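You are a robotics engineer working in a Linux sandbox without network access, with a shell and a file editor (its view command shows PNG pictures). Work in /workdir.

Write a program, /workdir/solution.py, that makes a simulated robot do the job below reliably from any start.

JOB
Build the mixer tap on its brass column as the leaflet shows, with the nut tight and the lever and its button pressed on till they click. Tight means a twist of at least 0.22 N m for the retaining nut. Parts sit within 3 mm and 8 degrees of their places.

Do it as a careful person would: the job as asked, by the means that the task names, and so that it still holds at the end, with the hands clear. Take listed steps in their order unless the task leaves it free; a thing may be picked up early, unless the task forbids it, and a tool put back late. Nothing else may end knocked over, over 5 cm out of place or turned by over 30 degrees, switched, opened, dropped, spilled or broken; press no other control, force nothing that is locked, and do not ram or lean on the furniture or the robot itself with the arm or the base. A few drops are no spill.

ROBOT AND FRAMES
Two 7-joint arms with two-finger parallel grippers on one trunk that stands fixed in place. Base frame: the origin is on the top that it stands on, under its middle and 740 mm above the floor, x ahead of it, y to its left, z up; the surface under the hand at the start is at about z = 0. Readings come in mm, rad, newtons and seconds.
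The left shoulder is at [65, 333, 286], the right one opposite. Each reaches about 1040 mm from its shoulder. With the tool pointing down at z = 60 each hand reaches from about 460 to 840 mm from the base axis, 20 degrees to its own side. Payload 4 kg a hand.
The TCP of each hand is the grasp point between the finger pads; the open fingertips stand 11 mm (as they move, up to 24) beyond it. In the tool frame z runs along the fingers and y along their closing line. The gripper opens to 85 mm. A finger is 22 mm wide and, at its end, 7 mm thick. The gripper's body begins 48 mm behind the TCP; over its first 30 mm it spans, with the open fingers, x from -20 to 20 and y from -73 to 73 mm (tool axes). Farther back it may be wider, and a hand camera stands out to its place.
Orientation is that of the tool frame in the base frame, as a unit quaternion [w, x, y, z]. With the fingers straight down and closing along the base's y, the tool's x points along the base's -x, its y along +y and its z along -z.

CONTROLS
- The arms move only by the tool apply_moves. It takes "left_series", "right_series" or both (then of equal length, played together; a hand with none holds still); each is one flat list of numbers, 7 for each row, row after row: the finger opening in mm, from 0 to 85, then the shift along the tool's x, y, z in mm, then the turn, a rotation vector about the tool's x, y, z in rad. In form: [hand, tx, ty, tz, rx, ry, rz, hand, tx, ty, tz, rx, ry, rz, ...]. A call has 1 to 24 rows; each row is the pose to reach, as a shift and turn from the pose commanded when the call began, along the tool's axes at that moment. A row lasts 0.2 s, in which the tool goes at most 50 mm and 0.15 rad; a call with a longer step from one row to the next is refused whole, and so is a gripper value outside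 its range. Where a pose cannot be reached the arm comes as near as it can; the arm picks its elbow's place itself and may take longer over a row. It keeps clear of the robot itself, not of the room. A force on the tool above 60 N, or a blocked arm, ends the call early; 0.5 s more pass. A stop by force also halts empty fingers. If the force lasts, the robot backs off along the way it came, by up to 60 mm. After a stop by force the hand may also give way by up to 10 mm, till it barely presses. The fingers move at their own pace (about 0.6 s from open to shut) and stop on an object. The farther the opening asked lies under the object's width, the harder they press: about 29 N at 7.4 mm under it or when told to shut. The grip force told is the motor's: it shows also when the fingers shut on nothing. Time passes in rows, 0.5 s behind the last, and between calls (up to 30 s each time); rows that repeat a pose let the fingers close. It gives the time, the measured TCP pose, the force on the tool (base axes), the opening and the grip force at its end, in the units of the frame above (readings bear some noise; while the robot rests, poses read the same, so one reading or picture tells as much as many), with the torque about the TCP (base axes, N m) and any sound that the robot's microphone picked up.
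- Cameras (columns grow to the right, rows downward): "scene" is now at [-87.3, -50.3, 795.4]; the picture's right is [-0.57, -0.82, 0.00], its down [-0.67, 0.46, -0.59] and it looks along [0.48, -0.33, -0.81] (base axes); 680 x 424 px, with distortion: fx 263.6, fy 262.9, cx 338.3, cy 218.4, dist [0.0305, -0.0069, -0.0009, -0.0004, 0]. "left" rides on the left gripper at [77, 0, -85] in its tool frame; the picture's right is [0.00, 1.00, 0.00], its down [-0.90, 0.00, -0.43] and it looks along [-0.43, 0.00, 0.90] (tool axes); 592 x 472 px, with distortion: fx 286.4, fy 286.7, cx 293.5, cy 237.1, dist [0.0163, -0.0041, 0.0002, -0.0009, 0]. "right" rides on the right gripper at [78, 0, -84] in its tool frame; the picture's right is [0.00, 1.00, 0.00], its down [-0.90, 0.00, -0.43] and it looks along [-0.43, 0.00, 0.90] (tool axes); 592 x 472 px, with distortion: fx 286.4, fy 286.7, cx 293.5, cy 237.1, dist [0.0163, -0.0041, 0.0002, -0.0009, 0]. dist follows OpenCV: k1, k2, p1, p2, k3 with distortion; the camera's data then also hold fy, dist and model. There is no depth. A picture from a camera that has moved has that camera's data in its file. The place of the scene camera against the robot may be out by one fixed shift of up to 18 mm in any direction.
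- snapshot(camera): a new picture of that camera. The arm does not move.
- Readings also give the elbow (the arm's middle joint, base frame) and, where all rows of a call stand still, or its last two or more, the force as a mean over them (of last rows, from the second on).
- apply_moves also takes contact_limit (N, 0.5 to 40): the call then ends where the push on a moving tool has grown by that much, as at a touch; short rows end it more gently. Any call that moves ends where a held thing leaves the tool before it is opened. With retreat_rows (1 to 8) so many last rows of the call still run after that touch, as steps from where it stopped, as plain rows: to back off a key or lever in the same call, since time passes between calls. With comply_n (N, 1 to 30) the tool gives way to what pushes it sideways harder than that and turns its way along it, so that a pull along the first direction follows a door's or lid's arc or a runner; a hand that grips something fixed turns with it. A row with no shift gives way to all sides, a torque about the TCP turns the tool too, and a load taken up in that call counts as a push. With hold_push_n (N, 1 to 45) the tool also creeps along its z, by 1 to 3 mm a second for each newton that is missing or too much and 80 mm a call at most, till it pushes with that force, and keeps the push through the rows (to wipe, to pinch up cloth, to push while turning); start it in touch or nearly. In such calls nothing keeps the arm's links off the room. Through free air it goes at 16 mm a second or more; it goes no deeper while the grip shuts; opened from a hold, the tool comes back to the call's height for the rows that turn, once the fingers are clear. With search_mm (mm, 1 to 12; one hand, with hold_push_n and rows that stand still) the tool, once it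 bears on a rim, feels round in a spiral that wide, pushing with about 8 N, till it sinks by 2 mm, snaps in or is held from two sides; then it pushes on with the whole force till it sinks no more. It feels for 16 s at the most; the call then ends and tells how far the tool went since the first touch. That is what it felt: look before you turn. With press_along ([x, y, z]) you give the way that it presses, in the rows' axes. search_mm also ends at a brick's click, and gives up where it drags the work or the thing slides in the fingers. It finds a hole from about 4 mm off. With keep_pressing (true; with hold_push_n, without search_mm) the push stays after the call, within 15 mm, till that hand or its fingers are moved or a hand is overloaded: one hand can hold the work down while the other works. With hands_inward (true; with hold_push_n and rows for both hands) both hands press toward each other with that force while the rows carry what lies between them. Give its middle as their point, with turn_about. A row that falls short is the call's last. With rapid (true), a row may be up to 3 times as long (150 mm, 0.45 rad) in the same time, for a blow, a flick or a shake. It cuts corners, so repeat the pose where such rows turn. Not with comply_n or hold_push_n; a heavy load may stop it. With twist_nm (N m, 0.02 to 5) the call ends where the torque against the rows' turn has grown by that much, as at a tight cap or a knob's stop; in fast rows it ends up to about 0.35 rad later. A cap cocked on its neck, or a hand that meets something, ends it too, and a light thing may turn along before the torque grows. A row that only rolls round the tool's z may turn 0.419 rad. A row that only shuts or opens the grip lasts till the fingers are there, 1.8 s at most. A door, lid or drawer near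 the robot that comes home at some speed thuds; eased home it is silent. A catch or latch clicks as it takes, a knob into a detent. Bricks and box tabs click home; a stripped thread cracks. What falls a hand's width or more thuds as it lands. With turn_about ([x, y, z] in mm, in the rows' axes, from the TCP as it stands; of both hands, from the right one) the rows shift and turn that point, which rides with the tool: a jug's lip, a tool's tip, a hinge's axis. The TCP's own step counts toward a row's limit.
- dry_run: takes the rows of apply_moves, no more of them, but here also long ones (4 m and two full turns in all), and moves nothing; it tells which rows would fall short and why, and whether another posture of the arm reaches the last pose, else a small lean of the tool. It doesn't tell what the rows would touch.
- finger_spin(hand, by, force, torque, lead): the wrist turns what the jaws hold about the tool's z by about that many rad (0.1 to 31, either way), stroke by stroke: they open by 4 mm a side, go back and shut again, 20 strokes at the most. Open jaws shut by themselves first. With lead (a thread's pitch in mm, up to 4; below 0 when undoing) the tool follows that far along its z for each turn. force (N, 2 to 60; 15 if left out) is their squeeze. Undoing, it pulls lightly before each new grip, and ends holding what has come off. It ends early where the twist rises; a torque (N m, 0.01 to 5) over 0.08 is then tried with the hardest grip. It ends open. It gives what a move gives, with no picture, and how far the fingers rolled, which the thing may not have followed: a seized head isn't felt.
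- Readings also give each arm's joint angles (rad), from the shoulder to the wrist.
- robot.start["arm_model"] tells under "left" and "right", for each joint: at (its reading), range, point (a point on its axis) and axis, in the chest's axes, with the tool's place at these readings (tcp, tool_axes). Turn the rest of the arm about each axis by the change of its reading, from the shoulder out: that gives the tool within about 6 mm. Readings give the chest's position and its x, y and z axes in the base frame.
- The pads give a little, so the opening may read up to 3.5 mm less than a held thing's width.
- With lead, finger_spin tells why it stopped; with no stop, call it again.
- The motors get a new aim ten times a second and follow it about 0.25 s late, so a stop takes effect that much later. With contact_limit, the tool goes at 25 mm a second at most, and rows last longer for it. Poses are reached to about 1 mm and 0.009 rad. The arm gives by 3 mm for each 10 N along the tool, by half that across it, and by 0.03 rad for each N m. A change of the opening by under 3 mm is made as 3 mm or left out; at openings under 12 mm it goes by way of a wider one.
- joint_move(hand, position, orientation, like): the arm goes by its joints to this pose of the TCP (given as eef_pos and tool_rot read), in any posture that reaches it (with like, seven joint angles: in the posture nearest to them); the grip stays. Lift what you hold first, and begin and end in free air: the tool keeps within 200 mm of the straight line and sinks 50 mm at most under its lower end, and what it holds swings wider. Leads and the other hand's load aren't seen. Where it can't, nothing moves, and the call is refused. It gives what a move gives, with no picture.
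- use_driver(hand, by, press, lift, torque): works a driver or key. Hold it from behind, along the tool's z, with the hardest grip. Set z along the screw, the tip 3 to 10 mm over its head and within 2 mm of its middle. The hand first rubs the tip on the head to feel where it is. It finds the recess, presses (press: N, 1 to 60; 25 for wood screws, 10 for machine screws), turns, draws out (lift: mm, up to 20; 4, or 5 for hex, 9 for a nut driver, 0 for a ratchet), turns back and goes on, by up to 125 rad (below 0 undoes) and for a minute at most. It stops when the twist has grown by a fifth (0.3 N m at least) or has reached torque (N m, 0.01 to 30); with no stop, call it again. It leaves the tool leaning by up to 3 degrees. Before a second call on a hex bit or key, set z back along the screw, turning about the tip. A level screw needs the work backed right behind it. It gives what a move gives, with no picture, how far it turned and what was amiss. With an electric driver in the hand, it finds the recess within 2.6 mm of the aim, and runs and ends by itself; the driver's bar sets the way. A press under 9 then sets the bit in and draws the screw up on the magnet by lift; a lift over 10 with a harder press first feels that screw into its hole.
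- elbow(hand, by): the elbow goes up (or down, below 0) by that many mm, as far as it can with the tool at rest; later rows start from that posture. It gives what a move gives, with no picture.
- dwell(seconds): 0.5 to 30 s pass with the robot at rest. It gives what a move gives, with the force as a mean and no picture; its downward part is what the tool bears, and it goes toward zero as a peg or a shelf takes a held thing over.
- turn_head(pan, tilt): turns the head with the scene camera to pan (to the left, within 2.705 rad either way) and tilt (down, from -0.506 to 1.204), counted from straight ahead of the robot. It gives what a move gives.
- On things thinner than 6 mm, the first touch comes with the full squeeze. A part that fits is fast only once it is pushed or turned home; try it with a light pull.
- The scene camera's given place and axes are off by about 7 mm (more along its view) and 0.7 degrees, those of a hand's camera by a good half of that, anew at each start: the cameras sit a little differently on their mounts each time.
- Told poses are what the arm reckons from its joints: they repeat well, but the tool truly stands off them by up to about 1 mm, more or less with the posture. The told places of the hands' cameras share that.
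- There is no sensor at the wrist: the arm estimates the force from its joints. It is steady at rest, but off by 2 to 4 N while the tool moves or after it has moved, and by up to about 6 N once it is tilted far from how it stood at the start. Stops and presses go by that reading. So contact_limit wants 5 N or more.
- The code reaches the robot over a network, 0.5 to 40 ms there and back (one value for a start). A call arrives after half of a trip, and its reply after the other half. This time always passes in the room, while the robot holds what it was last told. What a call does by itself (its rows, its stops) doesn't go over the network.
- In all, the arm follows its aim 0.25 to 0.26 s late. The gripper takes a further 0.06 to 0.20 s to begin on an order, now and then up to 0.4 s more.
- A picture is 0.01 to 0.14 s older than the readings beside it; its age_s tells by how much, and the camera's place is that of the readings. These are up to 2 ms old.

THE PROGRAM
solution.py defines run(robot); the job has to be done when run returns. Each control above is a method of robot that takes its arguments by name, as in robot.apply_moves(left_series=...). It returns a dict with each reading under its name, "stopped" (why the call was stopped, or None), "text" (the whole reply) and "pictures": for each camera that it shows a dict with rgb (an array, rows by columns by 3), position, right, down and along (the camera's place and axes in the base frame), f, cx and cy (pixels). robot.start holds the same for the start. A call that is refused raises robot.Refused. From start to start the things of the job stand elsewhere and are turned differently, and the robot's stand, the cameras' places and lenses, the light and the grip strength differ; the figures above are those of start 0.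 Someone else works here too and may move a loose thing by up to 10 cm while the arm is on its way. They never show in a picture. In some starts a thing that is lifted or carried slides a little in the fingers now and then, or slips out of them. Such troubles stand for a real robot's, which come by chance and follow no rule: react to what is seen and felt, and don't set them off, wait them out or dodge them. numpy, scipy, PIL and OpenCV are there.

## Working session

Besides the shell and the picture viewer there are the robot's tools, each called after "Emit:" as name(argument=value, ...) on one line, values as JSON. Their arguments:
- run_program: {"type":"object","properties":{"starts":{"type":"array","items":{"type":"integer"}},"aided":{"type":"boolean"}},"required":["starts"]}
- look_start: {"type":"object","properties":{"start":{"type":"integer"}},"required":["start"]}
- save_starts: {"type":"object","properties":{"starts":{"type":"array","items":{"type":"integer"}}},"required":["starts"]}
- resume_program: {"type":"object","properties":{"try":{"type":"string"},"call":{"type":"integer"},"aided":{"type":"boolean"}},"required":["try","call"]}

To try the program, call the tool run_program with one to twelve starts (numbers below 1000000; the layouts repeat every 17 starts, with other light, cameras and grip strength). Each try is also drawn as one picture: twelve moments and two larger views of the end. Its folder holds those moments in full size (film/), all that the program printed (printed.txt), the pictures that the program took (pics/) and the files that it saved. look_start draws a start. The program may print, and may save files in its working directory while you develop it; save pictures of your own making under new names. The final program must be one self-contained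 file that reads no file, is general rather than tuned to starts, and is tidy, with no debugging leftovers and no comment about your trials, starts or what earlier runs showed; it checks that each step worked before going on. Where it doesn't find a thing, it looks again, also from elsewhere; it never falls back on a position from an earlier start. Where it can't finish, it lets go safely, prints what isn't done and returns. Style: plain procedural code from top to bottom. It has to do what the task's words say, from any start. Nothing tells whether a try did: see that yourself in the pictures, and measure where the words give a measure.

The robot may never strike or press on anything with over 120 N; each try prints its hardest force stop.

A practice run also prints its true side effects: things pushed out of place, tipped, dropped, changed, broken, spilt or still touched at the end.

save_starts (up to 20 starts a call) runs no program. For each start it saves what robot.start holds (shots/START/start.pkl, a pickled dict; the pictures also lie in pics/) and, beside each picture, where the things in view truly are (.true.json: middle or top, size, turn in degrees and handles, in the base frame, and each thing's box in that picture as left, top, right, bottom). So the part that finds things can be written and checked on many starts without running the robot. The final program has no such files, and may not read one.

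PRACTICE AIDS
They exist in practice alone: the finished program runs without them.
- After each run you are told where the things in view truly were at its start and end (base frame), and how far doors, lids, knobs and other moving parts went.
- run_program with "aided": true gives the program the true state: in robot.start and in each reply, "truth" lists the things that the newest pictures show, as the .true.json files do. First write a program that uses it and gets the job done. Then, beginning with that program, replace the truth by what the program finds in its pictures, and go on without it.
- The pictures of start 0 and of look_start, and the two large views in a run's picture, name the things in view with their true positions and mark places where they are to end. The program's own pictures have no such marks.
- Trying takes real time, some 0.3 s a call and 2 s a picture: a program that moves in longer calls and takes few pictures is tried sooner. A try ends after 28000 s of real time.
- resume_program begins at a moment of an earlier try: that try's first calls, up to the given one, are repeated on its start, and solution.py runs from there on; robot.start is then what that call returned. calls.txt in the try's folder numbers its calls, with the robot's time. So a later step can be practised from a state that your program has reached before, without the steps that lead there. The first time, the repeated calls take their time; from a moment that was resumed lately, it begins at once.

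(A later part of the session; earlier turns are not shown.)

```bash
cd /workdir; cat src/a_head.py src/b_arm.py src/c_move.py src/h_room.py
```

```text
"""Builds the mixer tap on its brass column. Lengths are in mm, angles in rad, forces in N."""
from functools import lru_cache
from itertools import islice, product

import cv2
import numpy as np
from scipy.spatial.transform import Rotation

HANDS = ("left", "right")
UP = np.array([0.0, 0.0, 1.0])
WRIST = 309.5                   # from the wrist's middle to the TCP
UPPER_ARM, FOREARM = 420.8, 314.3

state = {}                      # the robot, its last reply and all that has been found out


class Trouble(Exception):
    """A step did not work out."""


class Missing(Trouble):
    """A part is nowhere to be seen."""


class View(dict):
    """A picture and its camera's data; it is hashable so that what is worked out from it can be kept for a while."""
    __hash__ = object.__hash__


# ---------------------------------------------------------------- geometry

def turn(rotvec):
    return Rotation.from_rotvec(np.asarray(rotvec, float)).as_matrix()


def rotvec(matrix):
    return Rotation.from_matrix(matrix).as_rotvec()


def unit(vector):
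    return np.asarray(vector, float) / np.linalg.norm(vector)


def wrap(angle):
    return (angle + np.pi) % (2 * np.pi) - np.pi


def heading(angle):
    return np.array([np.cos(angle), np.sin(angle), 0.0])


def bearing(vector):
    return float(np.arctan2(vector[1], vector[0]))


def compose(outer, inner):
    """A pose (position and axes) given within another one."""
    return outer[0] + outer[1] @ inner[0], outer[1] @ inner[1]


def inverse(frame):
    return -frame[1].T @ frame[0], frame[1].T


def raised(frame, height):
    return frame[0] + height * UP, frame[1]


def backed(tool, distance):
    return tool[0] - distance * tool[1][:, 2], tool[1]


def down(yaw, lean=0.0):
    """Tool axes with the fingers down and the camera toward yaw; lean tips the wrist toward the camera."""
    return turn(yaw * UP) @ turn([0, lean, 0]) @ np.diag([1.0, -1.0, -1.0])


# ---------------------------------------------------------------- the arms

def pose(hand):
    w, x, y, z = state["reply"][hand + "_tool_rot"]
    return np.array(state["reply"][hand + "_eef_pos"], float), Rotation.from_quat([x, y, z, w]).as_matrix()


def joints(hand):
    return np.array(state["reply"][hand + "_joint angles"], float)


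def shoulder(hand):
    base = state["model"][hand]["point"][0]
    return np.array([base[0], base[1], 0.0]) + state["chest"]


def fingertip(opening):
    """How far the fingertips stand beyond the TCP."""
    return float(np.interp(opening, [0, 25, 45, 65, 85], [24.1, 23.9, 21.7, 17.6, 10.8]))


def forward(hand, angles):
    """Tool position and axes, and the joints' points and axes, for seven joint angles."""
    model = state["model"][hand]
    steps = Rotation.from_rotvec(np.array(model["axis"]) * (angles - model["at"])[:, None]).as_matrix()
    axes, shift, points, directions = np.eye(3), state["chest"], [], []
    for point, axis, step in zip(np.array(model["point"]), np.array(model["axis"]), steps):
        points.append(axes @ point + shift)
        directions.append(axes @ axis)
        axes = axes @ step
        shift = points[-1] - axes @ point
    tool = axes @ np.array(model["tool_axes"]).T
    return axes @ model["tcp"] + shift, tool, np.array(points), np.array(directions)


def posture(hand, position, axes):
    """Joint angles with the elbow straight above the line from shoulder to wrist, or None if out of reach."""
    reach = position - WRIST * axes[:, 2] - shoulder(hand)
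    span = np.linalg.norm(reach)
    if not 252 < span < 715:
        return None
    side = 1 if hand == "right" else -1
    bend = np.arccos((span ** 2 - UPPER_ARM ** 2 - FOREARM ** 2) / (2 * UPPER_ARM * FOREARM))
    raised = np.arccos(reach[2] / span) - np.arcsin(FOREARM * np.sin(bend) / span)
    roll = wrap(bearing(axes[:, 0]) - bearing(reach))
    angles = np.array([side * bearing(reach), raised, 0, bend, 0, np.pi - raised - bend, side * roll])
    free = [0, 1, 3, 4, 5, 6]
    for _ in range(25):
        tcp, tool, points, directions = forward(hand, angles)
        error = np.concatenate([(position - tcp) / 300, rotvec(axes @ tool.T)])
        if np.linalg.norm(error) < 2e-3:
            angles = wrap(angles)
            limits = np.array(state["model"][hand]["range"])
            inside = (angles > limits[:, 0] + 0.03) & (angles < limits[:, 1] - 0.03)
            return angles if inside.all() else None
        slope = np.vstack([np.cross(directions, tcp - points).T / 300, directions.T])[:, free]
        step = np.linalg.solve(slope.T @ slope + 1e-4 * np.eye(6), slope.T @ error)
        angles[free] += step / max(1.0, np.abs(step).max() / 0.5)
    return None


def call(name, **arguments):
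    """Uses one control of the robot and keeps its reply."""
    try:
        reply = getattr(state["robot"], name)(**arguments)
    except state["robot"].Refused as refusal:
        raise Trouble("%s was refused: %s" % (name, refusal))
    if "t" in reply:
        state["reply"] = reply
    if "snap" in str(reply.get("heard")):
        state["clicks"] += 1
    trace(name, reply) #DBG
    return reply


def series(hand, start, poses, opening):
    position, axes = start
    rows, twist = [], np.zeros(3)
    for row_position, row_axes in poses:
        short = rotvec(axes.T @ row_axes)
        long = short - 2 * np.pi * short / max(np.linalg.norm(short), 1e-9)
        twist = long if np.linalg.norm(long - twist) < np.linalg.norm(short - twist) else short
        rows.append([opening, *(axes.T @ (row_position - position)), *twist])
    return {hand + "_series": [float(number) for row in rows for number in row]}


def follow(hand, poses, opening=None, **options):
    """Plays a list of tool poses, in as many calls as it takes. Returns why it was stopped, or None."""
    if opening is not None:
        state["opening"][hand] = opening
    start = pose(hand)
    for first in range(0, len(poses), 20):
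        chunk = poses[first:first + 20]
        reply = call("apply_moves", **series(hand, start, chunk, state["opening"][hand]), **options)
        if reply["stopped"]:
            return reply["stopped"]
        start = chunk[-1]
    return None


def line(start, end, step=35.0):
    twist = rotvec(start[1].T @ end[1])
    count = int(np.ceil(max(np.linalg.norm(end[0] - start[0]) / step, np.linalg.norm(twist) / 0.13, 1)))
    return [(start[0] + (end[0] - start[0]) * part, start[1] @ turn(twist * part))
            for part in np.arange(1, count + 1) / count]


def move(hand, position, axes=None, opening=None, step=35.0, **options):
    """Moves the tool along a straight line."""
    start = pose(hand)
    end = (np.asarray(position, float), start[1] if axes is None else axes)
    return follow(hand, line(start, end, step), opening, **options)


def settle(hand, position, axes):
    """Asks for a pose until the arm has truly come to it."""
    for _ in range(3):
        here, tool = pose(hand)
        if np.linalg.norm(here - position) < 0.4 and np.linalg.norm(rotvec(axes @ tool.T)) < 0.006:
            return
        stop = follow(hand, line((here, tool), (position, axes), 10) + [(position, axes)])
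        if stop:
            raise Trouble("the %s arm was stopped: %s" % (hand, stop))


def set_opening(hand, opening):
    follow(hand, [pose(hand)] * 3, opening)
    return state["reply"][hand + "_width"]


def reposture(hand, position, axes):
    """Goes to a pose by the joints, ending with the elbow up."""
    x, y, z, w = Rotation.from_matrix(axes).as_quat()
    angles = posture(hand, position, axes)
    if angles is None:
        raise Trouble("the %s arm cannot reach %s" % (hand, np.round(position)))
    call("joint_move", hand=hand, position=position.tolist(), orientation=[w, x, y, z], like=angles.tolist())


def polar(hand, position, axes):
    """A pose as wrist place (from the shoulder), roll against the arm's plane, and the remaining lean."""
    reach = position - WRIST * axes[:, 2] - shoulder(hand)
    lean = np.cross(-UP, axes[:, 2])
    lean = lean * np.arccos(np.clip(-axes[2, 2], -1, 1)) / max(np.linalg.norm(lean), 1e-9)
    yaw = bearing((turn(-lean) @ axes)[:, 0])
    return reach, wrap(yaw - bearing(reach)), turn(-yaw * UP) @ lean


def swing(hand, start, end):
    """Poses from start to end that keep the wrist off the shoulder and the last joint off its stop."""
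    (reach0, roll0, lean0), (reach1, roll1, lean1) = polar(hand, *start), polar(hand, *end)
    if np.linalg.norm(start[0] - pose(hand)[0]) < 400 and abs(roll0) > 2.2:
        told = joints(hand)[6] * (1 if hand == "right" else -1)
        roll0 = told + wrap(roll0 - told) if abs(told) > 1.6 else roll0
    radius0, radius1 = np.hypot(*reach0[:2]), np.hypot(*reach1[:2])
    dense = []
    for part in np.linspace(0, 1, 300):
        azimuth = bearing(reach0) + part * (bearing(reach1) - bearing(reach0))
        chord = reach0 + part * (reach1 - reach0)
        radius = max(chord @ heading(azimuth), min(radius0 + part * (radius1 - radius0), 300))
        yaw = azimuth + roll0 + part * (roll1 - roll0)
        axes = turn(yaw * UP) @ turn(lean0 + part * (lean1 - lean0)) @ down(0)
        dense.append((shoulder(hand) + radius * heading(azimuth) + chord[2] * UP + WRIST * axes[:, 2], axes))
    poses, last = [], dense[0]
    for here in dense[1:-1]:
        if np.linalg.norm(here[0] - last[0]) > 32 or np.linalg.norm(rotvec(last[1].T @ here[1])) > 0.115:
            poses.append(here)
            last = here
    return poses + [end]


def in_reach(hand, poses):
    """Asks the robot whether the arm can follow these poses from where it is."""
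    picks = np.unique(np.linspace(0, len(poses) - 1, 24).round().astype(int))
    try:
        reply = call("dry_run", **series(hand, pose(hand), [poses[i] for i in picks], state["opening"][hand]))
    except Trouble as refusal:
        dbg('REFUSED',str(refusal)[:100]) #DBG
        return False
    if "fall short" in reply["text"]: dbg(reply['text'][:200]) #DBG
    return "fall short" not in reply["text"]


# ---------------------------------------------------------------- keeping clear of things
# A block is a rounded box: middle, axes, half sizes and radius. The hand and what it holds are a set of balls.

LOOSE_TOP = 100.0               # nothing that lies about on the bench is taller
LEAFLET_LEAN = 0.49


def bar(start, end, radius):
    along = np.subtract(end, start)
    axes = turn(bearing(along) * UP) @ turn([0, -np.arctan2(along[2], np.hypot(*along[:2])), 0])
    return np.add(start, end) / 2, axes, np.array([np.linalg.norm(along) / 2, 0, 0]), radius


def leaflet_block(foot, yaw, half_width):
    axes = turn(yaw * UP) @ turn([0, LEAFLET_LEAN, 0])
    return foot + axes @ [40, 0, 150], axes, np.array([40, half_width, 150]), 0.0


def blocks(with_tap=True):
    """The robot's own posts, the walls, the plate and the leaflet, and the tap as far as it is built."""
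    found = [bar(shoulder(hand) * [1, 1, 0], shoulder(hand), 52) for hand in HANDS] + [bar([0, 0, 0], [0, 0, 750], 48)]
    if "plate" in state:
        middle, front = state["plate"], state["front"]
        found += [(middle, front, np.array([59, 78, PLATE_TOP]), 0.0), state["leaflet"],
                  (middle + front @ [-850, 0, 0], front, np.array([500, 2000, 2000]), 0.0),
                  (middle + front @ [0, 1080, 0], front, np.array([2000, 500, 2000]), 0.0)]
        if "spout" in state["built"]:
            found += [bar(middle + front @ [40, 0, 65], middle + front @ [156, 0, 108], 11),
                      bar(middle + front @ [160, 0, 80], middle + front @ [160.1, 0, 104], 12)]
        if with_tap:
            found.append((middle, front, np.array([12, 12, state["top"] - 10]), 16.0))
            if "lever" in state["built"]:
                found.append(bar(middle + front @ [20, 0, 160], middle + front @ [90, 0, 168], 10))
    return found


def gaps(points, with_tap=True):
    """How far each point is from the nearest block."""
    least = np.full(points.shape[:-1], 999.0)
    for middle, axes, half, radius in blocks(with_tap):
        beyond = np.abs((points - middle) @ axes) - half
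        gap = np.linalg.norm(np.maximum(beyond, 0), axis=-1) + np.minimum(beyond.max(axis=-1), 0)
        least = np.minimum(least, gap - radius)
    return least


def hand_balls(opening):
    """Middles (tool frame) and radii."""
    gap, tip = opening / 2, fingertip(opening)
    finger = [(x, gap + y, tip - z, radius) for x in (-7, 7) for y, z, radius in ((3.5, 4, 4), (4, 16, 5), (6, 30, 6))]
    finger += [(0, gap + 12, tip - 50, 14), (0, gap / 2 + 32, -55, 20), (72, 25, -105, 22)]
    body = [(0, 0, -110, 42), (0, 0, -170, 48), (0, 0, -240, 50), (0, 0, -310, 55)]
    return np.array([(x, side * y, z, radius) for x, y, z, radius in finger for side in (-1, 1)] + body)


def part_balls(name, frame):
    """Middles and radii for a part in this pose."""
    radius, height = PARTS[name]["radius"], PARTS[name]["height"]
    small = min(radius, height / 2)
    balls = [(*((radius - small) * heading(angle)[:2]), z, small)
             for angle in np.arange(8) * np.pi / 4 for z in (small, height - small)]
    if name == "spout":
        balls += [(x, 0, 10 + 0.38 * x, 11) for x in range(40, 161, 12)] + [(160, 0, 42, 12)]
    if name == "lever":
        balls += [(x, 0, 16 + 0.15 * x, 8) for x in range(26, 91, 8)]
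    balls = np.array(balls)
    return np.column_stack([balls_at(balls, [frame])[0], balls[:, 3]])


def balls_at(balls, poses):
    """Where the balls' middles are at each of these poses."""
    return np.array([position + balls[:, :3] @ axes.T for position, axes in poses])


def clearance(balls, poses, with_tap=True):
    return float((gaps(balls_at(balls, poses), with_tap) - balls[:, 3]).min())


def travel(hand, position, axes, opening=None):
    """Goes to a pose over all that is in the way; by the joints where the tool's own way is not open."""
    end = (np.asarray(position, float), axes)
    other = HANDS[hand == "left"]
    if not state["parked"][other]:
        park(other)
    state["parked"][hand] = False
    balls = hand_balls(max(state["opening"][hand], opening or 0))
    if state["held"] and state["held"]["hand"] == hand:
        balls = np.vstack([balls, part_balls(state["held"]["name"], state["held"]["pose"])])
    start, poses = pose(hand), None
    for height in range(110, 400, 15):
        over = [(place + UP * max(height - place[2], 0), tool) for place, tool in (start, end)]
        across = over[:1] + swing(hand, *over)
        middles, steps = balls_at(balls, across), np.arange(len(across))
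        room = (gaps(middles) - balls[:, 3]).min(axis=1)
        wanted = np.minimum(np.minimum(room[0] + 3 * steps, room[-1] + 3 * steps[::-1]) - 1, min(12, 400 - height))
        if (middles[..., 2] - balls[:, 3]).min() > LOOSE_TOP and (room > wanted).all():
            poses = line(start, over[0]) + across[1:] + line(over[1], end)
            break
    if poses is None or not in_reach(hand, poses):
        over = [(place + UP * max(350 - place[2], 0), tool) for place, tool in (start, end)]
        dbg('joint move', hand, np.round(end[0])) #DBG
        if not in_reach(hand, line(start, over[0])):
            over[0] = (start[0] + UP * max(230 - start[0][2], 0), start[1])
        go(hand, line(start, over[0]))
        reposture(hand, *(over[1] if posture(hand, *over[1]) is not None else (end[0] + UP * max(250 - end[0][2], 0), axes)))
        poses = line(pose(hand), end)
        if not in_reach(hand, poses):
            raise Trouble("the %s arm cannot come down at %s" % (hand, np.round(end[0])))
    go(hand, poses, opening)


def go(hand, poses, opening=None):
    stop = follow(hand, poses, opening)
    if stop:
        raise Trouble("the %s arm was stopped on its way: %s" % (hand, stop))


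def park(hand):
    """Lifts the hand clear of everything, in front of its shoulder, with the elbow up."""
    state["parked"] = dict.fromkeys(HANDS, True)
    tool = (shoulder(hand) * [1, 1, 0] + [330, 0, 330], down(0))
    travel(hand, *tool, None if state["held"] else 85)
    if abs(joints(hand)[2]) > 0.8:
        dbg('untwist', hand, np.round(joints(hand), 1)) #DBG
        reposture(hand, *tool)
    state["parked"][hand] = True


def strain(hand, position, axes):
    """A cost for awkward poses: an arm that is long, folded or upright, a wrist rolled far, a reach across or back."""
    reach = position - WRIST * axes[:, 2] - shoulder(hand)
    span, roll = np.linalg.norm(reach), abs(wrap(bearing(axes[:, 0]) - bearing(reach)))
    if not 256 < span < 712:
        return np.inf
    upper_arm = np.arccos(reach[2] / span) - np.arccos((UPPER_ARM ** 2 + span ** 2 - FOREARM ** 2) / (2 * UPPER_ARM * span))
    across = position[1] * (1 if hand == "right" else -1)
    return (max(span - 560, 0) / 80 + max(285 - span, 0) / 30 + 15 * max(0.1 - upper_arm, 0) + 0.15 * roll
            + 4 * max(roll - 2.3, 0) + max(across, 0) / 150 + 5 * max(abs(bearing(reach)) - 1.45, 0))
```

```bash
cd /workdir; cat src/k_handle.py src/k_turn.py
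```

```text
# ---------------------------------------------------------------- handling a part
# A hold is the part's pose in the tool's frame.

def hub_outline(eye):
    """The top face of the spout's hub, and its lower opening as it is seen through it."""
    opening = circle(23.3, 0, (0.3, 0.5, 1), count=96)
    through = opening[:, :2] + (eye[:2] - opening[:, :2]) * 42 / eye[2]
    return np.vstack([circle(22.5, 42, np.negative(GREYER)), circle(26.7, 42, GREYER), opening[np.hypot(*through.T) < 21]])


def slid(hold, numbers):
    """The spout's hold after it has slid forward and up, tipped between the pads and spun about its tube."""
    ahead = unit(np.cross([0, 1, 0], hold[1][:, 2]))
    shift = numbers[0] * ahead + numbers[1] * np.cross(ahead, [0, 1, 0])
    tip, spin = turn([0, numbers[2], 0]), turn(numbers[3] * unit(TUBE[1] - TUBE[0]))
    pads = UP * (fingertip(PARTS["spout"]["grip"][0]) - 13)
    return compose((pads + shift - tip @ pads, tip), compose(hold, (TUBE[0] - spin @ TUBE[0], spin)))


def sight_hub():
    """The spout's hold as a picture of its hub shows it; unchanged if the hub cannot be made out."""
    hold, view = state["held"]["pose"], look(state["held"]["hand"])
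    tag('held', 'spout') #DBG
    numbers, met = fit([view], hub_outline, lambda values, _: (*compose(view["tool"], slid(hold, values)), None),
                       np.zeros(4), (20, 12, 8, 5, 3, 2, 2), (5, 5, 0.15, 0.15))
    dbg('  hub', np.round(numbers[:2], 1), np.round(np.degrees(numbers[2:]), 1), round(met, 2)) #DBG
    return slid(hold, numbers) if met > 0.25 else hold


def look_again(name, hand, grip, lying, view):
    """Brings the open hand near to its grip and measures the part once more. Gives the part's pose."""
    travel(hand, *backed(compose(lying, grip), HOVER), approach_opening(name, PARTS[name]["grip"][0]))
    hover = look(hand)
    tag('hover', name) #DBG
    state["views"].append(hover)
    position, axes, met = measure(name, [hover], *lying, lying_freedom(name))
    dbg(' hover', np.round(position - lying[0], 1), round(met, 2)) #DBG
    least, farthest = (0.18, 10) if name == "spout" else (0.3, 6)
    if met < least or np.linalg.norm(position - lying[0]) > farthest:
        doubt(name, lying[0], 0.5)
        raise Trouble("the %s is no longer where it was" % name)
    if name in ("foot ring", "glide ring") and (footness([view, hover], position) > 0) != (name == "foot ring"):
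        doubt(name, state.pop("last seen")[0])
        raise Trouble("that ring is not the %s" % name)
    lying = measure(name, [view, hover], position, axes, lying_freedom(name), (3, 2))[:2]
    truth_lying(name, lying) #DBG
    return lying


def take(name, hand, grip, lying, width, leeway):
    """Brings the fingers round the part, which they may miss by leeway, shuts them and lifts it."""
    aim = compose(lying, grip)
    stop = follow(hand, line(pose(hand), backed(aim, 45)) + line(backed(aim, 45), aim, 4), contact_limit=7)
    if stop and np.linalg.norm(pose(hand)[0] - aim[0]) > leeway:
        state["bad grips"].append((hand, aim))
        raise Trouble("a finger met something beside the %s" % name)
    if not stop:
        settle(hand, *aim)
    shut = set_opening(hand, 0)
    tool = pose(hand)
    dbg(' shut', shut) #DBG
    if abs(shut - width) > leeway + width / 40:
        set_opening(hand, approach_opening(name, width))
        state["bad grips"].append((hand, tool))
        state["upset"] |= shut > 3
        raise Trouble("the fingers did not close on the %s as they should" % name)
    hold = inverse(grip)
    hold = (hold[0] - tool[1].T @ (tool[0] - aim[0]) * [1, 0, 1], hold[1])
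    state["held"] = {"hand": hand, "name": name, "pose": hold, "width": shut, "from": lying}
    truth_hold() #DBG
    doubt(None, lying[0])
    go(hand, line(tool, backed(tool, 20), 7) + line(backed(tool, 20), backed(tool, HOVER), 20))


def holding_at(goal, height=0.0):
    """The tool's pose with the held part this high over a goal."""
    return compose(raised(goal, height), inverse(state["held"]["pose"]))


def carried():
    """The pose of the held part."""
    return compose(pose(state["held"]["hand"]), state["held"]["pose"])


def height_over(goal):
    return carried()[0][2] - goal[0][2]


def lost():
    """Whether the fingers no longer hold the part."""
    held = state["held"]
    return abs(state["reply"][held["hand"] + "_width"] - held["width"]) > 4


def lower(goal, height, force=7):
    """Lowers the held part slowly to this height over a goal. Gives whether it met something on the way."""
    stop = follow(state["held"]["hand"], line(holding_at(goal, height_over(goal)), holding_at(goal, height), 1.7),
                  contact_limit=force)
    if lost():
        raise Trouble("the %s slipped out" % state["held"]["name"])
    return bool(stop)


def feel(reach):
    """Presses the held part, which bears on an edge, straight down and lets it feel round for the way in."""
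    hand = state["held"]["hand"]
    tool = pose(hand)
    reply = call("apply_moves", **series(hand, tool, [tool] * 4, 0), hold_push_n=10, search_mm=reach, press_along=(-tool[1][2]).tolist())
    dbg('  feel', np.round(pose(hand)[0] - tool[0], 1), str(reply['stopped'])[:90]) #DBG
    if lost():
        raise Trouble("the %s slipped out" % state["held"]["name"])


def rise(hand, height):
    """Lifts the fingertips, and the underside of what they hold, to this height."""
    tool = pose(hand)
    climb = height + fingertip(state["opening"][hand]) + 8 - tool[0][2]
    if state["held"] and state["held"]["hand"] == hand:
        climb = max(climb, height - carried()[0][2])
    if climb > 0:
        clear = raised(tool, min(climb, 15))
        go(hand, line(tool, clear, 8) + line(clear, raised(tool, climb), 25))


def let_go(height, back=0):
    """Opens the fingers, draws them this far back and lifts their tips to this height."""
    held = state["held"]
    set_opening(held["hand"], approach_opening(held["name"], held["width"]))
    state["held"] = None
    if back:
        go(held["hand"], line(pose(held["hand"]), backed(pose(held["hand"]), back), 8))
    rise(held["hand"], height)


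def set_down(goal):
    """Stands the held part on the bench."""
    hand = state["held"]["hand"]
    travel(hand, *holding_at(goal, 70))
    go(hand, line(pose(hand), holding_at(goal, 35)))
    lower(goal, -15)
    state["last seen"] = (carried()[0] * [1, 1, 0] + goal[0] * UP, goal[1])
    state["doubts"] = [each for each in state["doubts"] if np.linalg.norm(each[1] - goal[0]) > 60]
    let_go(LOOSE_TOP, 60)


# ---------------------------------------------------------------- standing a fallen part up


def pinches(name, axes):
    """The width at which a part with these axes can be held anyhow, and points and closing lines in its frame."""
    if name == "spout":
        along = unit(TUBE[1] - TUBE[0])
        return 21, [(TUBE[0] + far * along, turn(roll * along)[:, 1]) for far in (25, 50) for roll in np.arange(12) * np.pi / 12]
    if name == "lever" and abs(axes[2, 2]) < 0.5:
        return 28, [(14 * UP, UP)]
    if name == "lever":
        return 42, [(14 * UP, heading(np.pi / 2 + angle)) for angle in (-0.3, 0, 0.3)]
    height, width = {"cartridge": (20, 35), "button": (9, 18)}.get(name, (PARTS[name]["height"] / 2, PARTS[name]["grip"][0]))
    level = bearing(axes[2]) + np.pi / 2
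    return width, [(height * UP, heading(level + angle)) for angle in np.arange(12) * np.pi / 12]


def turning_grips(name, axes):
    """The width to be held, and tool poses in the frame of a part with these axes, each with a cost."""
    width, found = pinches(name, axes)[0], []
    for (point, across), side, lean, depth in product(pinches(name, axes)[1], (1, -1), np.arange(-13, 14) * np.pi / 32, (1, 4, 9)):
        rising = abs(axes[2] @ across)
        if rising < (0.75 if name == "spout" else 0.2) or rising < 0.7 and tilt_of(axes) < 0.8:
            ahead = turn(lean * across) @ unit(across * (axes[2] @ across) - axes[2])
            tool = np.column_stack([np.cross(side * across, ahead), side * across, ahead])
            found.append((3 * lean ** 2 + 4 / depth, (point + ahead * (depth - fingertip(width)), tool)))
    return width, found


def turns_left(name, axes, before):
    """A cost for what remains to be done if a part that lay with the axes before is let go with these."""
    tilt = min(tilt_of(axes), np.pi - tilt_of(axes)) if name in RINGS else tilt_of(axes)
    falls_upright = {"cartridge": 0.06, "button": 0.06, "lever": 0.7 + 0.35 * axes[2, 0]}.get(name, 0.55)
    if tilt < falls_upright:
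        return 5 * tilt
    if abs(tilt - np.pi / 2) < 0.06 and name not in RINGS + ("lever", "spout"):
        return 12 if tilt_of(before) > 2.2 else 30
    return 35 if np.linalg.norm(axes[2] - before[2]) < 0.1 and tilt > 1.4 else np.inf


def releases(name, lying, grip, balls):
    """Cost and tool pose (before it is turned and moved to its place) for the two best ways to let a part go."""
    found = []
    for tilt in [(0, lean, 0) for lean in np.arange(-14, 15) * np.pi / 32] + [(roll, 0, 0) for roll in (-0.9, -0.6, -0.3, 0.3, 0.6, 0.9)]:
        tool = (np.zeros(3), down(0) @ turn(tilt))
        position, axes = compose(tool, inverse(grip))
        cost = turns_left(name, axes, lying[1])
        if np.isfinite(cost):
            height = max(sag(name, axes) - position[2], (balls[:, 3] - balls_at(balls, [tool])[0, :, 2]).max() + 0.5)
            middle = position + axes @ extent(name)[0]
            drop = height + position[2] - sag(name, axes) * (name != "lever")
            found.append((cost + 3 * np.sum(np.square(tilt)) + drop / (2 if name == "button" else 6), (height * UP - middle * [1, 1, 0], tool[1])))
    return sorted(found, key=lambda each: each[0])[:2]


def choose_turn(name, lying):
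    """The width, hand, grip and goal by which a fallen part comes nearest to upright."""
    width, candidates = turning_grips(name, lying[1])
    balls = hand_balls(approach_opening(name, width))
    points, room = bench_room()
    gap = clutter(state["views"], points.mean(axis=(0, 1)), part_balls(name, lying), 12)
    spots = [(max(extent(name)[1] + 50 - spare, 0) / 8, place * [1, 1, 0])
             for place, spare in zip(points[::5, ::5].reshape(-1, 3), room[::5, ::5].ravel())
             if spout_gap(np.array([[*place, 0]])) > extent(name)[1] + 45 or name == "spout"]
    spots = sorted(spots, key=lambda each: each[0])[:30]
    options = [(cost + more, hand, grip, way, tool) for cost, hand, grip, way in ways_in(name, lying, candidates, balls, 6)
               for more, tool in releases(name, lying, grip, balls)]
    best = (np.inf, None)
    for cost, hand, grip, way, tool in islice((each for each in sorted(options, key=lambda option: option[0])
                                               if can_follow(each[1], [each[3][0], raised(each[3][3], 110)])), 20):
        ends = [(cost + more + abs(np.hypot(*(place - shoulder(hand))[:2]) - 380) / 80, compose((place, turn(yaw * UP)), tool))
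                for (more, place), yaw in product(spots, np.arange(12) * np.pi / 6)]
        for total, end in sorted(ends, key=lambda each: each[0] + strain(hand, *each[1]) + strain(hand, *raised(each[1], 200)))[:60]:
            total += way_cost(hand, way_to(end), balls, True) + crowding(gap, balls, way_to(end))
            if total < best[0] and can_follow(hand, [end, raised(end, 200)]):
                best = (total, (width, hand, grip, compose(end, inverse(grip))))
    dbg(' turn cost', round(best[0], 1), len(options)) #DBG
    if best[1] is None:
        raise Trouble("no hand can take the %s where it has fallen" % name)
    return best[1]


def turn_up(name, lying, views):
    """Takes a part that has fallen over, and sets it down upright or on the way there."""
    width, hand, grip, goal = choose_turn(name, lying)
    dbg(' turn', hand, 'from', round(tilt_of(lying[1]), 2), 'to', round(tilt_of(goal[1]), 2), 'leans', round(tilt_of(-compose(lying, grip)[1]), 2), round(tilt_of(-compose(goal, grip)[1]), 2), np.round(goal[0])) #DBG
    state["bad grips"].append((hand, compose(lying, grip)))
    travel(hand, *backed(compose(lying, grip), HOVER), approach_opening(name, width))
    hover = look(hand)
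    tag('turnhover', name) #DBG
    own_middle, reach = extent(name)
    middle = lying[0] + lying[1] @ own_middle
    _, position, axes = best_pose(name, views + [hover], middle, [lying[1]], 0.3)
    score = agreement(name, [hover], position[None], axes[None], middle, reach + 8)[0]
    dbg(' turn hover', round(float(score), 2), np.round(position + axes @ own_middle - middle, 1)) #DBG
    if score < 0.15:
        raise Trouble("the %s is no longer where it was" % name)
    take(name, hand, grip, (lying[0] + position + axes @ own_middle - middle, lying[1]), width, 5)
    set_down(goal)


def study(name, place):
    """Pictures of a place from above and from all round."""
    reach, views = extent(name)[1], []
    points = place * [1, 1, 0] + np.array([(reach + 10) * heading(angle) + 15 * UP for angle in np.arange(8) * np.pi / 4])
    for _ in range(4):
        view = look_at(points, 180 + 1.2 * reach, views)
        tag('study', name) #DBG
        views += [view] if view else []
    state["views"] += views
    return views


def stand_up(name, position, axes):
    """Like inspect, but looks from all round, and turns the part upright if it has fallen over."""
    for _ in range(5):
        place = position + axes @ extent(name)[0]
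        views = study(name, place)
        if len(views) < 2:
            return None
        dbg(' study', name, np.round(place), len(LOG) - 4); truth_near(name, place) #DBG
        lying = standing_pose(name, views, place)
        if lying:
            return lying, views[0]
        if any(standing_pose(other, views, place) for other in PARTS if other != name and PARTS[other]["tint"] == PARTS[name]["tint"]):
            return None
        score, lying = fallen_pose(name, views, place, axes)
        if score < 0.38:
            return None
        if tilt_of(lying[1]) < 0.01 and lying[0][2] < 1 and name not in KEYED:
            return lying, views[0]
        turn_up(name, lying, views)
        position, axes = state.pop("last seen")
    return None


# ---------------------------------------------------------------- fetching a part

def locate(name):
    """The pose of a loose part and a view of it; the bench is looked over anew if need be."""
    last = state.pop("last seen", None)
    found = last and (stand_up if state["upset"] else inspect)(name, *last)
    if found:
        return found
    for height in (320, 250, 285, None):
        more = None
        for _ in range(5):
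            known = leads(name, state["views"])
            if state["upset"] and state["views"] and not any(score > 0.45 for score, *_ in known):
                more = blots(name) if more is None else more
                known += [each for each in more if not ruled_out(name, each[1])]
                dbg(' known', [(round(float(s), 2), np.round(p[:2])) for s, p, _ in sorted(known, key=lambda e: -e[0])[:6]]) #DBG
            if not known:
                break
            _, position, axes = max(known, key=lambda each: each[0])
            found = (stand_up if state["upset"] else inspect)(name, position, axes)
            if found:
                return found
            doubt(name, position)
        state["upset"] = True
        if height:
            survey(height)
    raise Missing("the %s was not found" % name)


def pick_up(name, goals, rise):
    """Finds the part and takes it so that it can go to one of the goals. Gives that goal."""
    for _ in range(3):
        lying, view = locate(name)
        state["last seen"] = lying
        choice = choose_grip(name, lying, goals, rise) if lying[1][2, 2] > 0.7 else None
        direct = choice is not None
        choice = choice or choose_grip(name, lying, free_places(name), 100)
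        if choice is None:
            doubt(name, state.pop("last seen")[0])
            raise Trouble("no hand can take the %s where it lies" % name)
        hand, grip, goal = choice
        dbg(' plan', hand, direct, round(state['dbg_cost'], 1), 'tilt', round(float(np.arccos(min(1, -compose(lying, grip)[1][2, 2]))), 2), np.round(grip[0])) #DBG
        lying = look_again(name, hand, grip, lying, view)
        take(name, hand, grip, lying, PARTS[name]["grip"][0], 5 if name == "spout" else 2)
        if direct:
            return goal
        set_down(goal)
    raise Trouble("the %s cannot be taken the right way round" % name)
```

```bash
cd /workdir; cat src/l_build.py src/m_start.py src/n_main.py src/z_dev.py
```

```text
# ---------------------------------------------------------------- building the tap

# The leaflet's steps: the part, the height of the tap when its turn comes, the height of its underside when it is on,
# and how much higher it may seem to come to rest (a part can sink in the fingers) without having caught on an edge.
STEPS = (("foot ring", 98, 20, 18), ("glide ring", 98, 32, 18), ("spout", 98, 40, 9), ("glide ring", 98, 82, 9),
         ("cartridge", 98, 82, 8), ("nut", 152, 95.5, 9), ("limiter ring", 152, 121, 4.5), ("dome", 152, 90, 12),
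         ("lever", 152, 137.4, 7), ("button", 164.4, 160, 2.5))
DEEPEST = 53.0                  # a ring that is let go here slides down by itself; deeper, the knuckles meet the column


def line_up_spout(goal, height):
    """Brings the hub upright over the column, by looking at it."""
    held = state["held"]
    for _ in range(3):
        before, held["pose"] = held["pose"], sight_hub()
        settle(held["hand"], *holding_at(goal, height))
        if np.linalg.norm(before[0] - held["pose"][0]) < 1.5:
            return


def spout_enters(goal, entry):
    """Lowers the spout over the column's top. Gives whether the hub came along, and did not tip up in the fingers."""
    if lower(goal, entry - 10):
        return False
    hub = compose(inverse(state["held"]["pose"]), sight_hub())
    dbg('  lag', round((hub[0] + 42 * hub[1][:, 2])[2] - 42, 1)) #DBG
    return (hub[0] + 42 * hub[1][:, 2])[2] < 42 + 4.5


def aims(name, goal):
    """Where to bring the part down, try after try, and how widely it may then feel round."""
    if name != "spout":
        return [(goal, 4), (goal, 7)]
    # A hub that catches on its tube's side still finds its way; on the far side it tips up and wedges.
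    shifts = ((-0.4, 0, 0), (-1.4, 0, 0), (-0.9, 1.2, 0), (-0.9, -1.2, 0), (0.7, 0, 0))
    return [(compose(goal, (np.array(shift), turn([0, -0.013, 0]))), 3) for shift in shifts]


def insert(name, goal, slack, slides):
    """Lowers the held part onto the tap, feeling its way where it catches. Gives whether it is on."""
    hand, entry, clicks = state["held"]["hand"], state["top"] - goal[0][2], state["clicks"]
    for aim, reach in aims(name, goal):
        aim = stress(name, aim) #DBG
        if name == "spout":
            line_up_spout(aim, entry + 14)
        settle(hand, *holding_at(aim, entry + 9))
        truth_hold() #DBG
        if name != "spout" or spout_enters(aim, entry):
            touched, before = lower(aim, 0 if slides else -8), np.inf
            dbg(' lowered', touched, round(height_over(goal), 1)) #DBG
            while touched and 2 < height_over(goal) < before - 1.5 and state["clicks"] == clicks:
                before = height_over(goal)
                feel(reach)
                dbg(' felt', round(height_over(goal), 1)) #DBG
                truth_hold() #DBG
            if height_over(goal) > slack: look(hand); tag('down', name) #DBG
            if state["clicks"] > clicks or (touched or slides) and height_over(goal) <= slack:
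                return True
        rise(hand, state["top"] + 14)
    return False


def put_on(name, seat, slack):
    """Takes the part and puts it on the tap."""
    slides = seat < DEEPEST and name != "spout"
    depth = DEEPEST if slides else seat
    entry = state["top"] - depth
    goal = pick_up(name, seats(name, depth), entry + 14)
    hand = state["held"]["hand"]
    maybe_drop(name) #DBG
    travel(hand, *holding_at(goal, entry + (26 if name == "spout" else 16)))
    if not insert(name, goal, slack, slides):
        raise Trouble("the %s does not go on" % name)
    let_go(max(state["top"], seat + PARTS[name]["height"]) + 12, 40 * (name == "spout"))
    look(hand); tag('left', name) #DBG


def over_tap(height, opening):
    """The handiest hand, and its upright pose with the fingertips at this height on the column's axis."""
    options = [(strain(hand, column + UP * 200, down(yaw)) + 0.5 * state["parked"][hand], hand, column, down(yaw))
               for hand, column in state["column"].items() for yaw in bearing(state["front"][:, 0]) + np.arange(8) * np.pi / 4]
    _, hand, column, axes = min(options, key=lambda option: option[0])
    return hand, (column + UP * (height + fingertip(opening)), axes)


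def tighten():
    """Screws the nut down till it is tight."""
    hand, tool = over_tap(103.5, 51)
    travel(hand, *raised(tool, 65), 66)
    if follow(hand, line(pose(hand), tool, 4), contact_limit=8):
        raise Trouble("the fingers did not get round the nut")
    settle(hand, *tool)
    stops = 0
    for torque in (0.33, 0.33, 0.33, 0.33, 0.27, 0.27, 0.27):
        reply = call("finger_spin", hand=hand, by=12.0, force=20, torque=torque, lead=0 if stops else 1.5)
        dbg(' spin', reply['stopped'], reply.get('fingers rolled'), reply.get('strokes'), round(pose(hand)[0][2] - tool[0][2], 1), reply['text'][:0]) #DBG
        stops = stops + 1 if reply["stopped"] and "torque" in reply["stopped"] else 0
        if stops == 2:
            break
    state["opening"][hand] = 66
    set_opening(hand, 66)
    rise(hand, state["top"] + 12)
    if stops < 2:
        raise Trouble("the nut did not get tight")


def press_home(name, top, force, clicks):
    """Presses on the part with shut fingertips till it has clicked."""
    hand, tool = over_tap(top, 0)
    for push in (force, force + 10):
        if state["clicks"] > clicks:
            return
        travel(hand, *raised(tool, 25), 0)
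        set_opening(hand, 0)
        follow(hand, line(pose(hand), raised(tool, -8), 2.5), contact_limit=6)
        dbg(' touch', round(pose(hand)[0][2] - tool[0][2], 1), state['clicks']) #DBG
        call("apply_moves", **series(hand, pose(hand), [pose(hand)] * 12, 0), hold_push_n=push)
        dbg(' pressed', round(pose(hand)[0][2] - tool[0][2], 1), state['clicks']) #DBG
        rise(hand, top + 20)
    if state["clicks"] == clicks:
        raise Trouble("the %s did not click" % name)


def spout_yaw():
    """By how much the mounted spout is turned from the front, as a picture of its tube shows."""
    tube = np.array([[100, 0, 85.0], [148, 0, 101.0]])

    def placed(numbers, seen):
        return state["column"][seen["camera"]], turn(numbers[0] * UP) @ state["front"], None

    for distance in (330, 380, 430):
        view = look_at(state["plate"] + np.linspace(*tube, 8) @ state["front"].T + 25 * UP, distance)
        if view:
            tag('yaw', 'spout') #DBG
            (yaw,), met = max((fit([view], lambda eye: flanks(eye, *tube, 9, GREYER, 20), placed, [guess], (5, 3, 2))
                               for guess in np.arange(-2, 2, 0.04)), key=lambda each: each[1])
            dbg(' spout yaw', round(np.degrees(yaw), 1), round(met, 2), [t['yaw'] for t in view['truth'] or [] if 'swivel' in t['name']]) #DBG
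            if met > 0.35:
                return yaw
            state["poor eyes"].append(camera_pose(view)[0])
    raise Trouble("the tube of the mounted spout cannot be made out")


def swing_spout(yaw):
    """Takes the mounted spout by its tube, which is turned this far from the front, and swings it back."""
    options = []
    for (hand, column), side, lean in product(state["column"].items(), (0, np.pi), (-0.3, 0, 0.3)):
        grip = backed((np.array([130, 0, 84]), down(side, lean)), fingertip(21))
        arc = [compose((column, turn(angle * UP) @ state["front"]), grip) for angle in np.linspace(yaw, 0, 3 + int(abs(yaw) / 0.08))]
        cost = way_cost(hand, [arc[-1], raised(arc[-1], 65)], hand_balls(50), True) + strain(hand, *arc[0])
        if np.isfinite(cost) and can_follow(hand, arc):
            options.append((cost, hand, arc))
    if not options:
        raise Trouble("no hand can take the mounted spout")
    _, hand, arc = min(options, key=lambda option: option[0])
    travel(hand, *raised(arc[0], 65), 50)
    if not follow(hand, line(pose(hand), arc[0], 4), contact_limit=7):
        set_opening(hand, 0)
        follow(hand, arc + [arc[-1]], contact_limit=15)
        set_opening(hand, 50)
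    rise(hand, 142)


def straighten_spout():
    """Sees to it that the mounted spout points to the front."""
    for tolerance in (0.018, 0.03, 0.03, 0.03):
        yaw = spout_yaw()
        if abs(yaw) < tolerance:
            return
        swing_spout(yaw)
    raise Trouble("the spout does not point to the front")


def recover():
    """After a trouble: lifts the hands, and stands a held part on the bench. A part that was lost may have upset others."""
    held = state["held"]
    state["upset"] |= bool(held)
    if held and lost():
        state.update({"held": None, "views": [], "last seen": None})
    for hand in HANDS:
        if not state["parked"][hand]:
            tool = pose(hand)
            if tool[0][2] < 100 and not held:
                move(hand, *backed(tool, HOVER), step=15)
            rise(hand, state["top"] + 14)
    if state["held"]:
        hand, grip = held["hand"], inverse(held["pose"])
        balls = hand_balls(approach_opening(held["name"], held["width"]))
        goals = free_places(held["name"])[hand]
        costs = [way_cost(hand, [raised(compose(goal, grip), z) for z in (2, 40, 100)], balls, True) for goal in goals]
        set_down(goals[np.argmin(costs)] if min(costs, default=np.inf) < np.inf else held["from"])


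def make_room():
    """Moves aside the parts that the spout would hang over, since a hand could hardly get them out from there."""
    for _ in range(6):
        known = {name: leads(name, state["views"])[:2] for name, *_ in STEPS[3:]}
        suspects = [(score, name, frame) for name in known for score, *frame in known[name]
                    if score > 0.6 * known[name][0][0] and spout_gap(part_balls(name, frame)) < 28]
        dbg(' room', [(round(float(s), 2), n, np.round(f[0])) for s, n, f in suspects]) #DBG
        if not suspects:
            return
        _, name, frame = max(suspects, key=lambda each: each[0])
        found = inspect(name, *frame)
        if not found or spout_gap(part_balls(name, found[0])) > 32:
            doubt(name, frame[0], 0.5)
            continue
        state["last seen"] = found[0]
        try:
            set_down(pick_up(name, free_places(name), 100))
        except Trouble as trouble:
            print("Trying again, since %s." % trouble)
            recover()
        survey(320)


def do_step(name, top, seat, slack):
    state.update({"top": top, "bad grips": [], "poor eyes": []})
    if name == "spout":
        make_room()
    state.pop("last seen", None)
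    clicks = state["clicks"]
    for tries_left in range(9, -1, -1):
        try:
            put_on(name, seat, slack)
            break
        except Trouble as trouble:
            if not tries_left or isinstance(trouble, Missing):
                raise
            print("Trying again, since %s." % trouble)
            recover()
    state["built"].append(name)
    state["top"] = max(top, seat + PARTS[name]["height"])
    if name == "spout":
        straighten_spout()
    if name == "nut":
        tighten()
    if name == "lever":
        press_home(name, 165.5, 26, clicks)
    if name == "button":
        press_home(name, 175, 14, clicks)
    state["done"] += 1


# ---------------------------------------------------------------- getting ready

def find_plate():
    """Finds the plate in the first pictures or, failing that, in new ones."""
    views = [as_view(camera, picture) for camera, picture in state["reply"]["pictures"].items()]
    score, middle, yaw = max((spot_plate(view) for view in views), key=lambda each: each[0])
    dbg('plate', round(score, 2), middle) #DBG
    for pan, tilt in product((0, -0.7, 0.7), (0.95, 0.7)):
        if score > 2.3:
            break
        for hand in HANDS:
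            park(hand)
        call("turn_head", pan=pan, tilt=tilt)
        score, middle, yaw = max((spot_plate(look(camera)) for camera in ("scene",) + HANDS), key=lambda each: each[0])
    if score <= 2.3:
        raise Trouble("the plate with the column was not found")
    state["plate"], state["front"] = middle * [1, 1, 0], turn((yaw + np.pi) * UP)
    state["leaflet"] = leaflet_block(state["plate"] + 65 * heading(yaw), yaw, 260)


def plate_views(hand, poses):
    views = []
    for tool in poses:
        if can_follow(hand, [tool]):
            travel(hand, *tool, 85)
            call("dwell", seconds=0.5)
            views.append(look(hand))
            tag('cal') #DBG
    return views


def calibrate(hand):
    """Looks at the plate from all round, to learn the column's place and how this hand's camera sits."""
    middle, yaw = state["plate"], bearing(-state["front"][:, 0])
    azimuth = bearing(middle - shoulder(hand))
    views = plate_views(hand, [(middle + 200 * UP, down(azimuth + roll)) for roll in (-2.4, -0.8, 0.8, 2.4)])
    state["offset"][hand] = told_offset(views)
    guesses = [middle] + [place for score, place, _ in map(spot_plate, views) if score > 1.5]
    guesses.append(np.median(guesses, axis=0))
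    middle, yaw, mount, met = max((fit_plate(views, guess, yaw, np.zeros(6)) for guess in guesses), key=lambda each: each[3])
    if met > 0.5:
        state["plate"] = middle
        views += plate_views(hand, [(middle + height * UP - back * heading(yaw), down(yaw, lean))
                                    for height, lean, back in ((135, 0, 0), (150, 0.45, 30), (150, -0.3, 60))])
        state["offset"][hand] = told_offset(views)
        middle, yaw, mount, met = fit_plate(views, middle, yaw, mount)
    dbg('cal', hand, len(views), np.round(middle, 1), round(met, 2), np.round(mount[:3], 1)) #DBG
    if met <= 0.5:
        raise Trouble("the %s camera does not show the plate's marks" % hand)
    state["mount"][hand], state["column"][hand] = mount, middle
    state["plate"], state["front"] = middle, turn((yaw + np.pi) * UP)
    return views


def get_ready(robot):
    state.update(robot=robot, reply=robot.start, model=robot.start["arm_model"], chest=np.array(robot.start["chest position"]),
                 opening=dict.fromkeys(HANDS, 85.0), mount=dict.fromkeys(HANDS + ("scene",), np.zeros(6)), column={}, bench={},
                 offset=dict.fromkeys(HANDS + ("scene",), np.zeros(3)), parked=dict.fromkeys(HANDS, False), built=[], top=STEPS[0][1], held=None, clicks=0, done=0, upset=False)
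    find_plate()
    for hand in HANDS:
        park(hand)
    views = []
    for hand in HANDS:
        if np.hypot(*(state["plate"] - shoulder(hand))[:2]) < 620:
            views += calibrate(hand)
    state["leaflet"] = find_leaflet(views)
    survey(320)
    state["leaflet"] = find_leaflet(views + state["views"])


def leave():
    """Stands a part that is still held on the bench, and takes both hands well clear."""
    for action in [recover] + [lambda hand=hand: park(hand) for hand in HANDS]:
        try:
            action()
        except Trouble as trouble:
            print("While leaving, %s." % trouble)


def run(robot):
    try:
        get_ready(robot)
        for step in STEPS:
            dbg('==',step[0],'call',CALLS[0],'t',state['reply']['t'],'q3',state['q3']); state['q3']=0 #DBG
            do_step(*step)
        straighten_spout()
        print("The tap is built.")
    except Trouble as trouble:
        print("Giving up, since %s." % trouble)
        print("Not done: %s." % ", ".join([name for name, *_ in STEPS[state["done"]:]] or ["the last check"]))
    leave()


import pickle,time,resource
LOG=[]; CALLS=[0]; TRACE=[]; OUT=open('log.txt','w'); SUM=[]
RENAME={'spout':'swivel spout','cartridge':'mixer cartridge','nut':'retaining nut','dome':'cover dome','lever':'tap lever','button':'cover button'}
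def dbg(*a): OUT.write(' '.join(map(str,a))+'\n'); OUT.flush()
_print=print
def print(*a): dbg(*a); SUM.append(' '.join(map(str,a))[:70])
def note(v): v['tag']=''; v['truth']=state.get('snap truth') or state['reply'].get('truth'); v['call']=CALLS[0]; LOG.append(v)
def tag(*a):
    LOG[-1]['tag']=' '.join(a[::-1])
    if state['held']: LOG[-1]['held']=dict(state['held'])
def true_held():
    h=state['held']; ts=[t for t in state['reply'].get('truth') or [] if t['name']==RENAME.get(h['name'],h['name'])]
    if not ts: return None
    tool=pose(h['hand']); t=min(ts,key=lambda t:np.linalg.norm(t['centre']-tool[0]))
    return tool[1].T@(t['centre']-tool[0]),t
def trace(name,r):
    CALLS[0]+=1
    if r.get('stopped') and name!='finger_spin' and 'changed by as much' not in r['stopped']: dbg('  STOP',CALLS[0],name,r['stopped'][:120])
    if r.get('heard'): dbg('  HEARD',CALLS[0],r['heard'])
    if name=='snapshot': state['snap truth']=r.get('truth')
    if 't' not in r: return
    h=state.get('held')
    TRACE.append(dict(call=CALLS[0],name=name,t=r['t'],stopped=r.get('stopped'),heard=r.get('heard'),held=h and (h['hand'],h['name']),truth=h and r.get('truth'),
        **{k:(pose(k),r[k+'_width'],r[k+'_contact_force'],r[k+'_torque'],r[k+'_grip_force']) for k in HANDS}))
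    for k in HANDS: state['q3']=max(state.get('q3',0),abs(r[k+'_joint angles'][2]))
    x=h and true_held()
    if x and state['opening'][h['hand']]==0:
        if 'c0' not in h: h['c0']=h['c1']=x[0]
        if np.linalg.norm(x[0]-h['c1'])>1.8:
            dbg('  SLID',CALLS[0],name,np.round(x[0]-h['c0'],1),'tilt',x[1]['tilt'],'z',x[1]['foot_top_z'],'w',r[h['hand']+'_width']); h['c1']=x[0]
def true_pose(t):
    n=t['name']; c=np.array(t['centre'],float); A=turn(np.radians(t['yaw']-90)*UP)
    if n=='swivel spout': A=A@turn([0,np.radians(t['tilt']),0]); return c-A@[73,0,39.5],A
    c[2]=t['foot_top_z'][0]
    if n=='tap lever': c=c-37*A[:,0]
    if n=='mixer cartridge': c=c-2*A[:,0]
    return c,A
def truth_lying(name,ly,label='lying'):
    ts=[t for t in state['reply'].get('truth') or [] if t['name']==RENAME.get(name,name)]
    if not ts: return
    t=min(ts,key=lambda t:np.linalg.norm(true_pose(t)[0]-ly[0])); p,A=true_pose(t)
    dbg('  T',label,np.round(ly[0]-p,1),'tilt',round(float(np.degrees(np.arccos(min(1,ly[1][2,2]))))),t['tilt'],('yaw %.0f'%np.degrees(wrap(bearing(ly[1][:,0])-bearing(A[:,0]))) if name in KEYED else ''))
def truth_near(name,place):
    ts=[t for v in LOG[-4:] for t in v['truth'] or [] if t['name']==RENAME.get(name,name)]
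    if ts: t=min(ts,key=lambda t:np.linalg.norm((t['centre']-place)[:2])); dbg('  T near',t['centre'],t['tilt'],t['yaw'])
def truth_hold(): h=state['held']; truth_lying(h['name'],compose(pose(h['hand']),h['pose']),'hold')
STRESS=0; YAWS=[]; RNG=np.random.default_rng(int(time.time()*1000)%100000)
def stress(name,aim):
    if name=='cartridge' and YAWS: a=YAWS.pop(0); dbg(' stress yaw',a); return aim[0],turn(np.radians(a)*UP)@aim[1]
    if not STRESS: return aim
    d=heading(RNG.uniform(0,6.28))*STRESS*(0.5 if name=='spout' else 1); dbg(' stress',np.round(d@aim[1],1))
    return aim[0]+d,aim[1]
DROP=0.0; DROPPED=set()
def maybe_drop(name):
    key=(name,state['done'])
    if key in DROPPED or RNG.random()>=DROP: DROPPED.add(key); return
    DROPPED.add(key); h=state['held']['hand']; p,A=pose(h)
    for _ in range(30):
        to=(p+[RNG.uniform(-25,25),RNG.uniform(-25,25),RNG.uniform(10,40)],A@turn([RNG.uniform(-0.6,0.6),RNG.uniform(-1,1),0]))
        b=np.vstack([hand_balls(85),part_balls(name,state['held']['pose'])])
        if tilt_of(-to[1])<1 and can_follow(h,[to]) and clearance(b,line((p,A),to))>15 and (balls_at(b,[to])[0,:,2]-b[:,3]).min()>60: break
    else: return
    go(h,line((p,A),raised((p,A),20))+line(raised((p,A),20),to)); dbg('DROP',name,'tilt',round(tilt_of(carried()[1]),2),np.round(carried()[0]),'call',CALLS[0])
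    set_opening(h,85); state['held']['width']=-50
    raise Trouble('it was dropped on purpose')
def save():
    log=[{k:(cv2.imencode('.png',x)[1] if k=='rgb' else x) for k,x in v.items() if k in('camera','rgb','told','lens','dist','tool','width','tag','truth','call','held','bench')} for v in LOG]
    pickle.dump(dict(log=log,trace=TRACE,**{k:state.get(k) for k in('mount','offset','column','front','model','chest','plate','leaflet')}),open('data.pkl','wb'))
_run=run
def run(robot):
    np.set_printoptions(precision=2,suppress=True); t0=time.time()
    try: _run(robot)
    except Exception:
        import traceback; dbg('CRASH',traceback.format_exc()[-900:]); _print('CRASH')
    finally:
        save()
    dbg('calls',CALLS[0],'pics',len(LOG),'q3',state['q3'],'t',state['reply']['t'],'real',round(time.time()-t0),'cpu',round(time.process_time()),'MB',resource.getrusage(0).ru_maxrss//1024)
    _print(' | '.join(SUM[-4:]))
```

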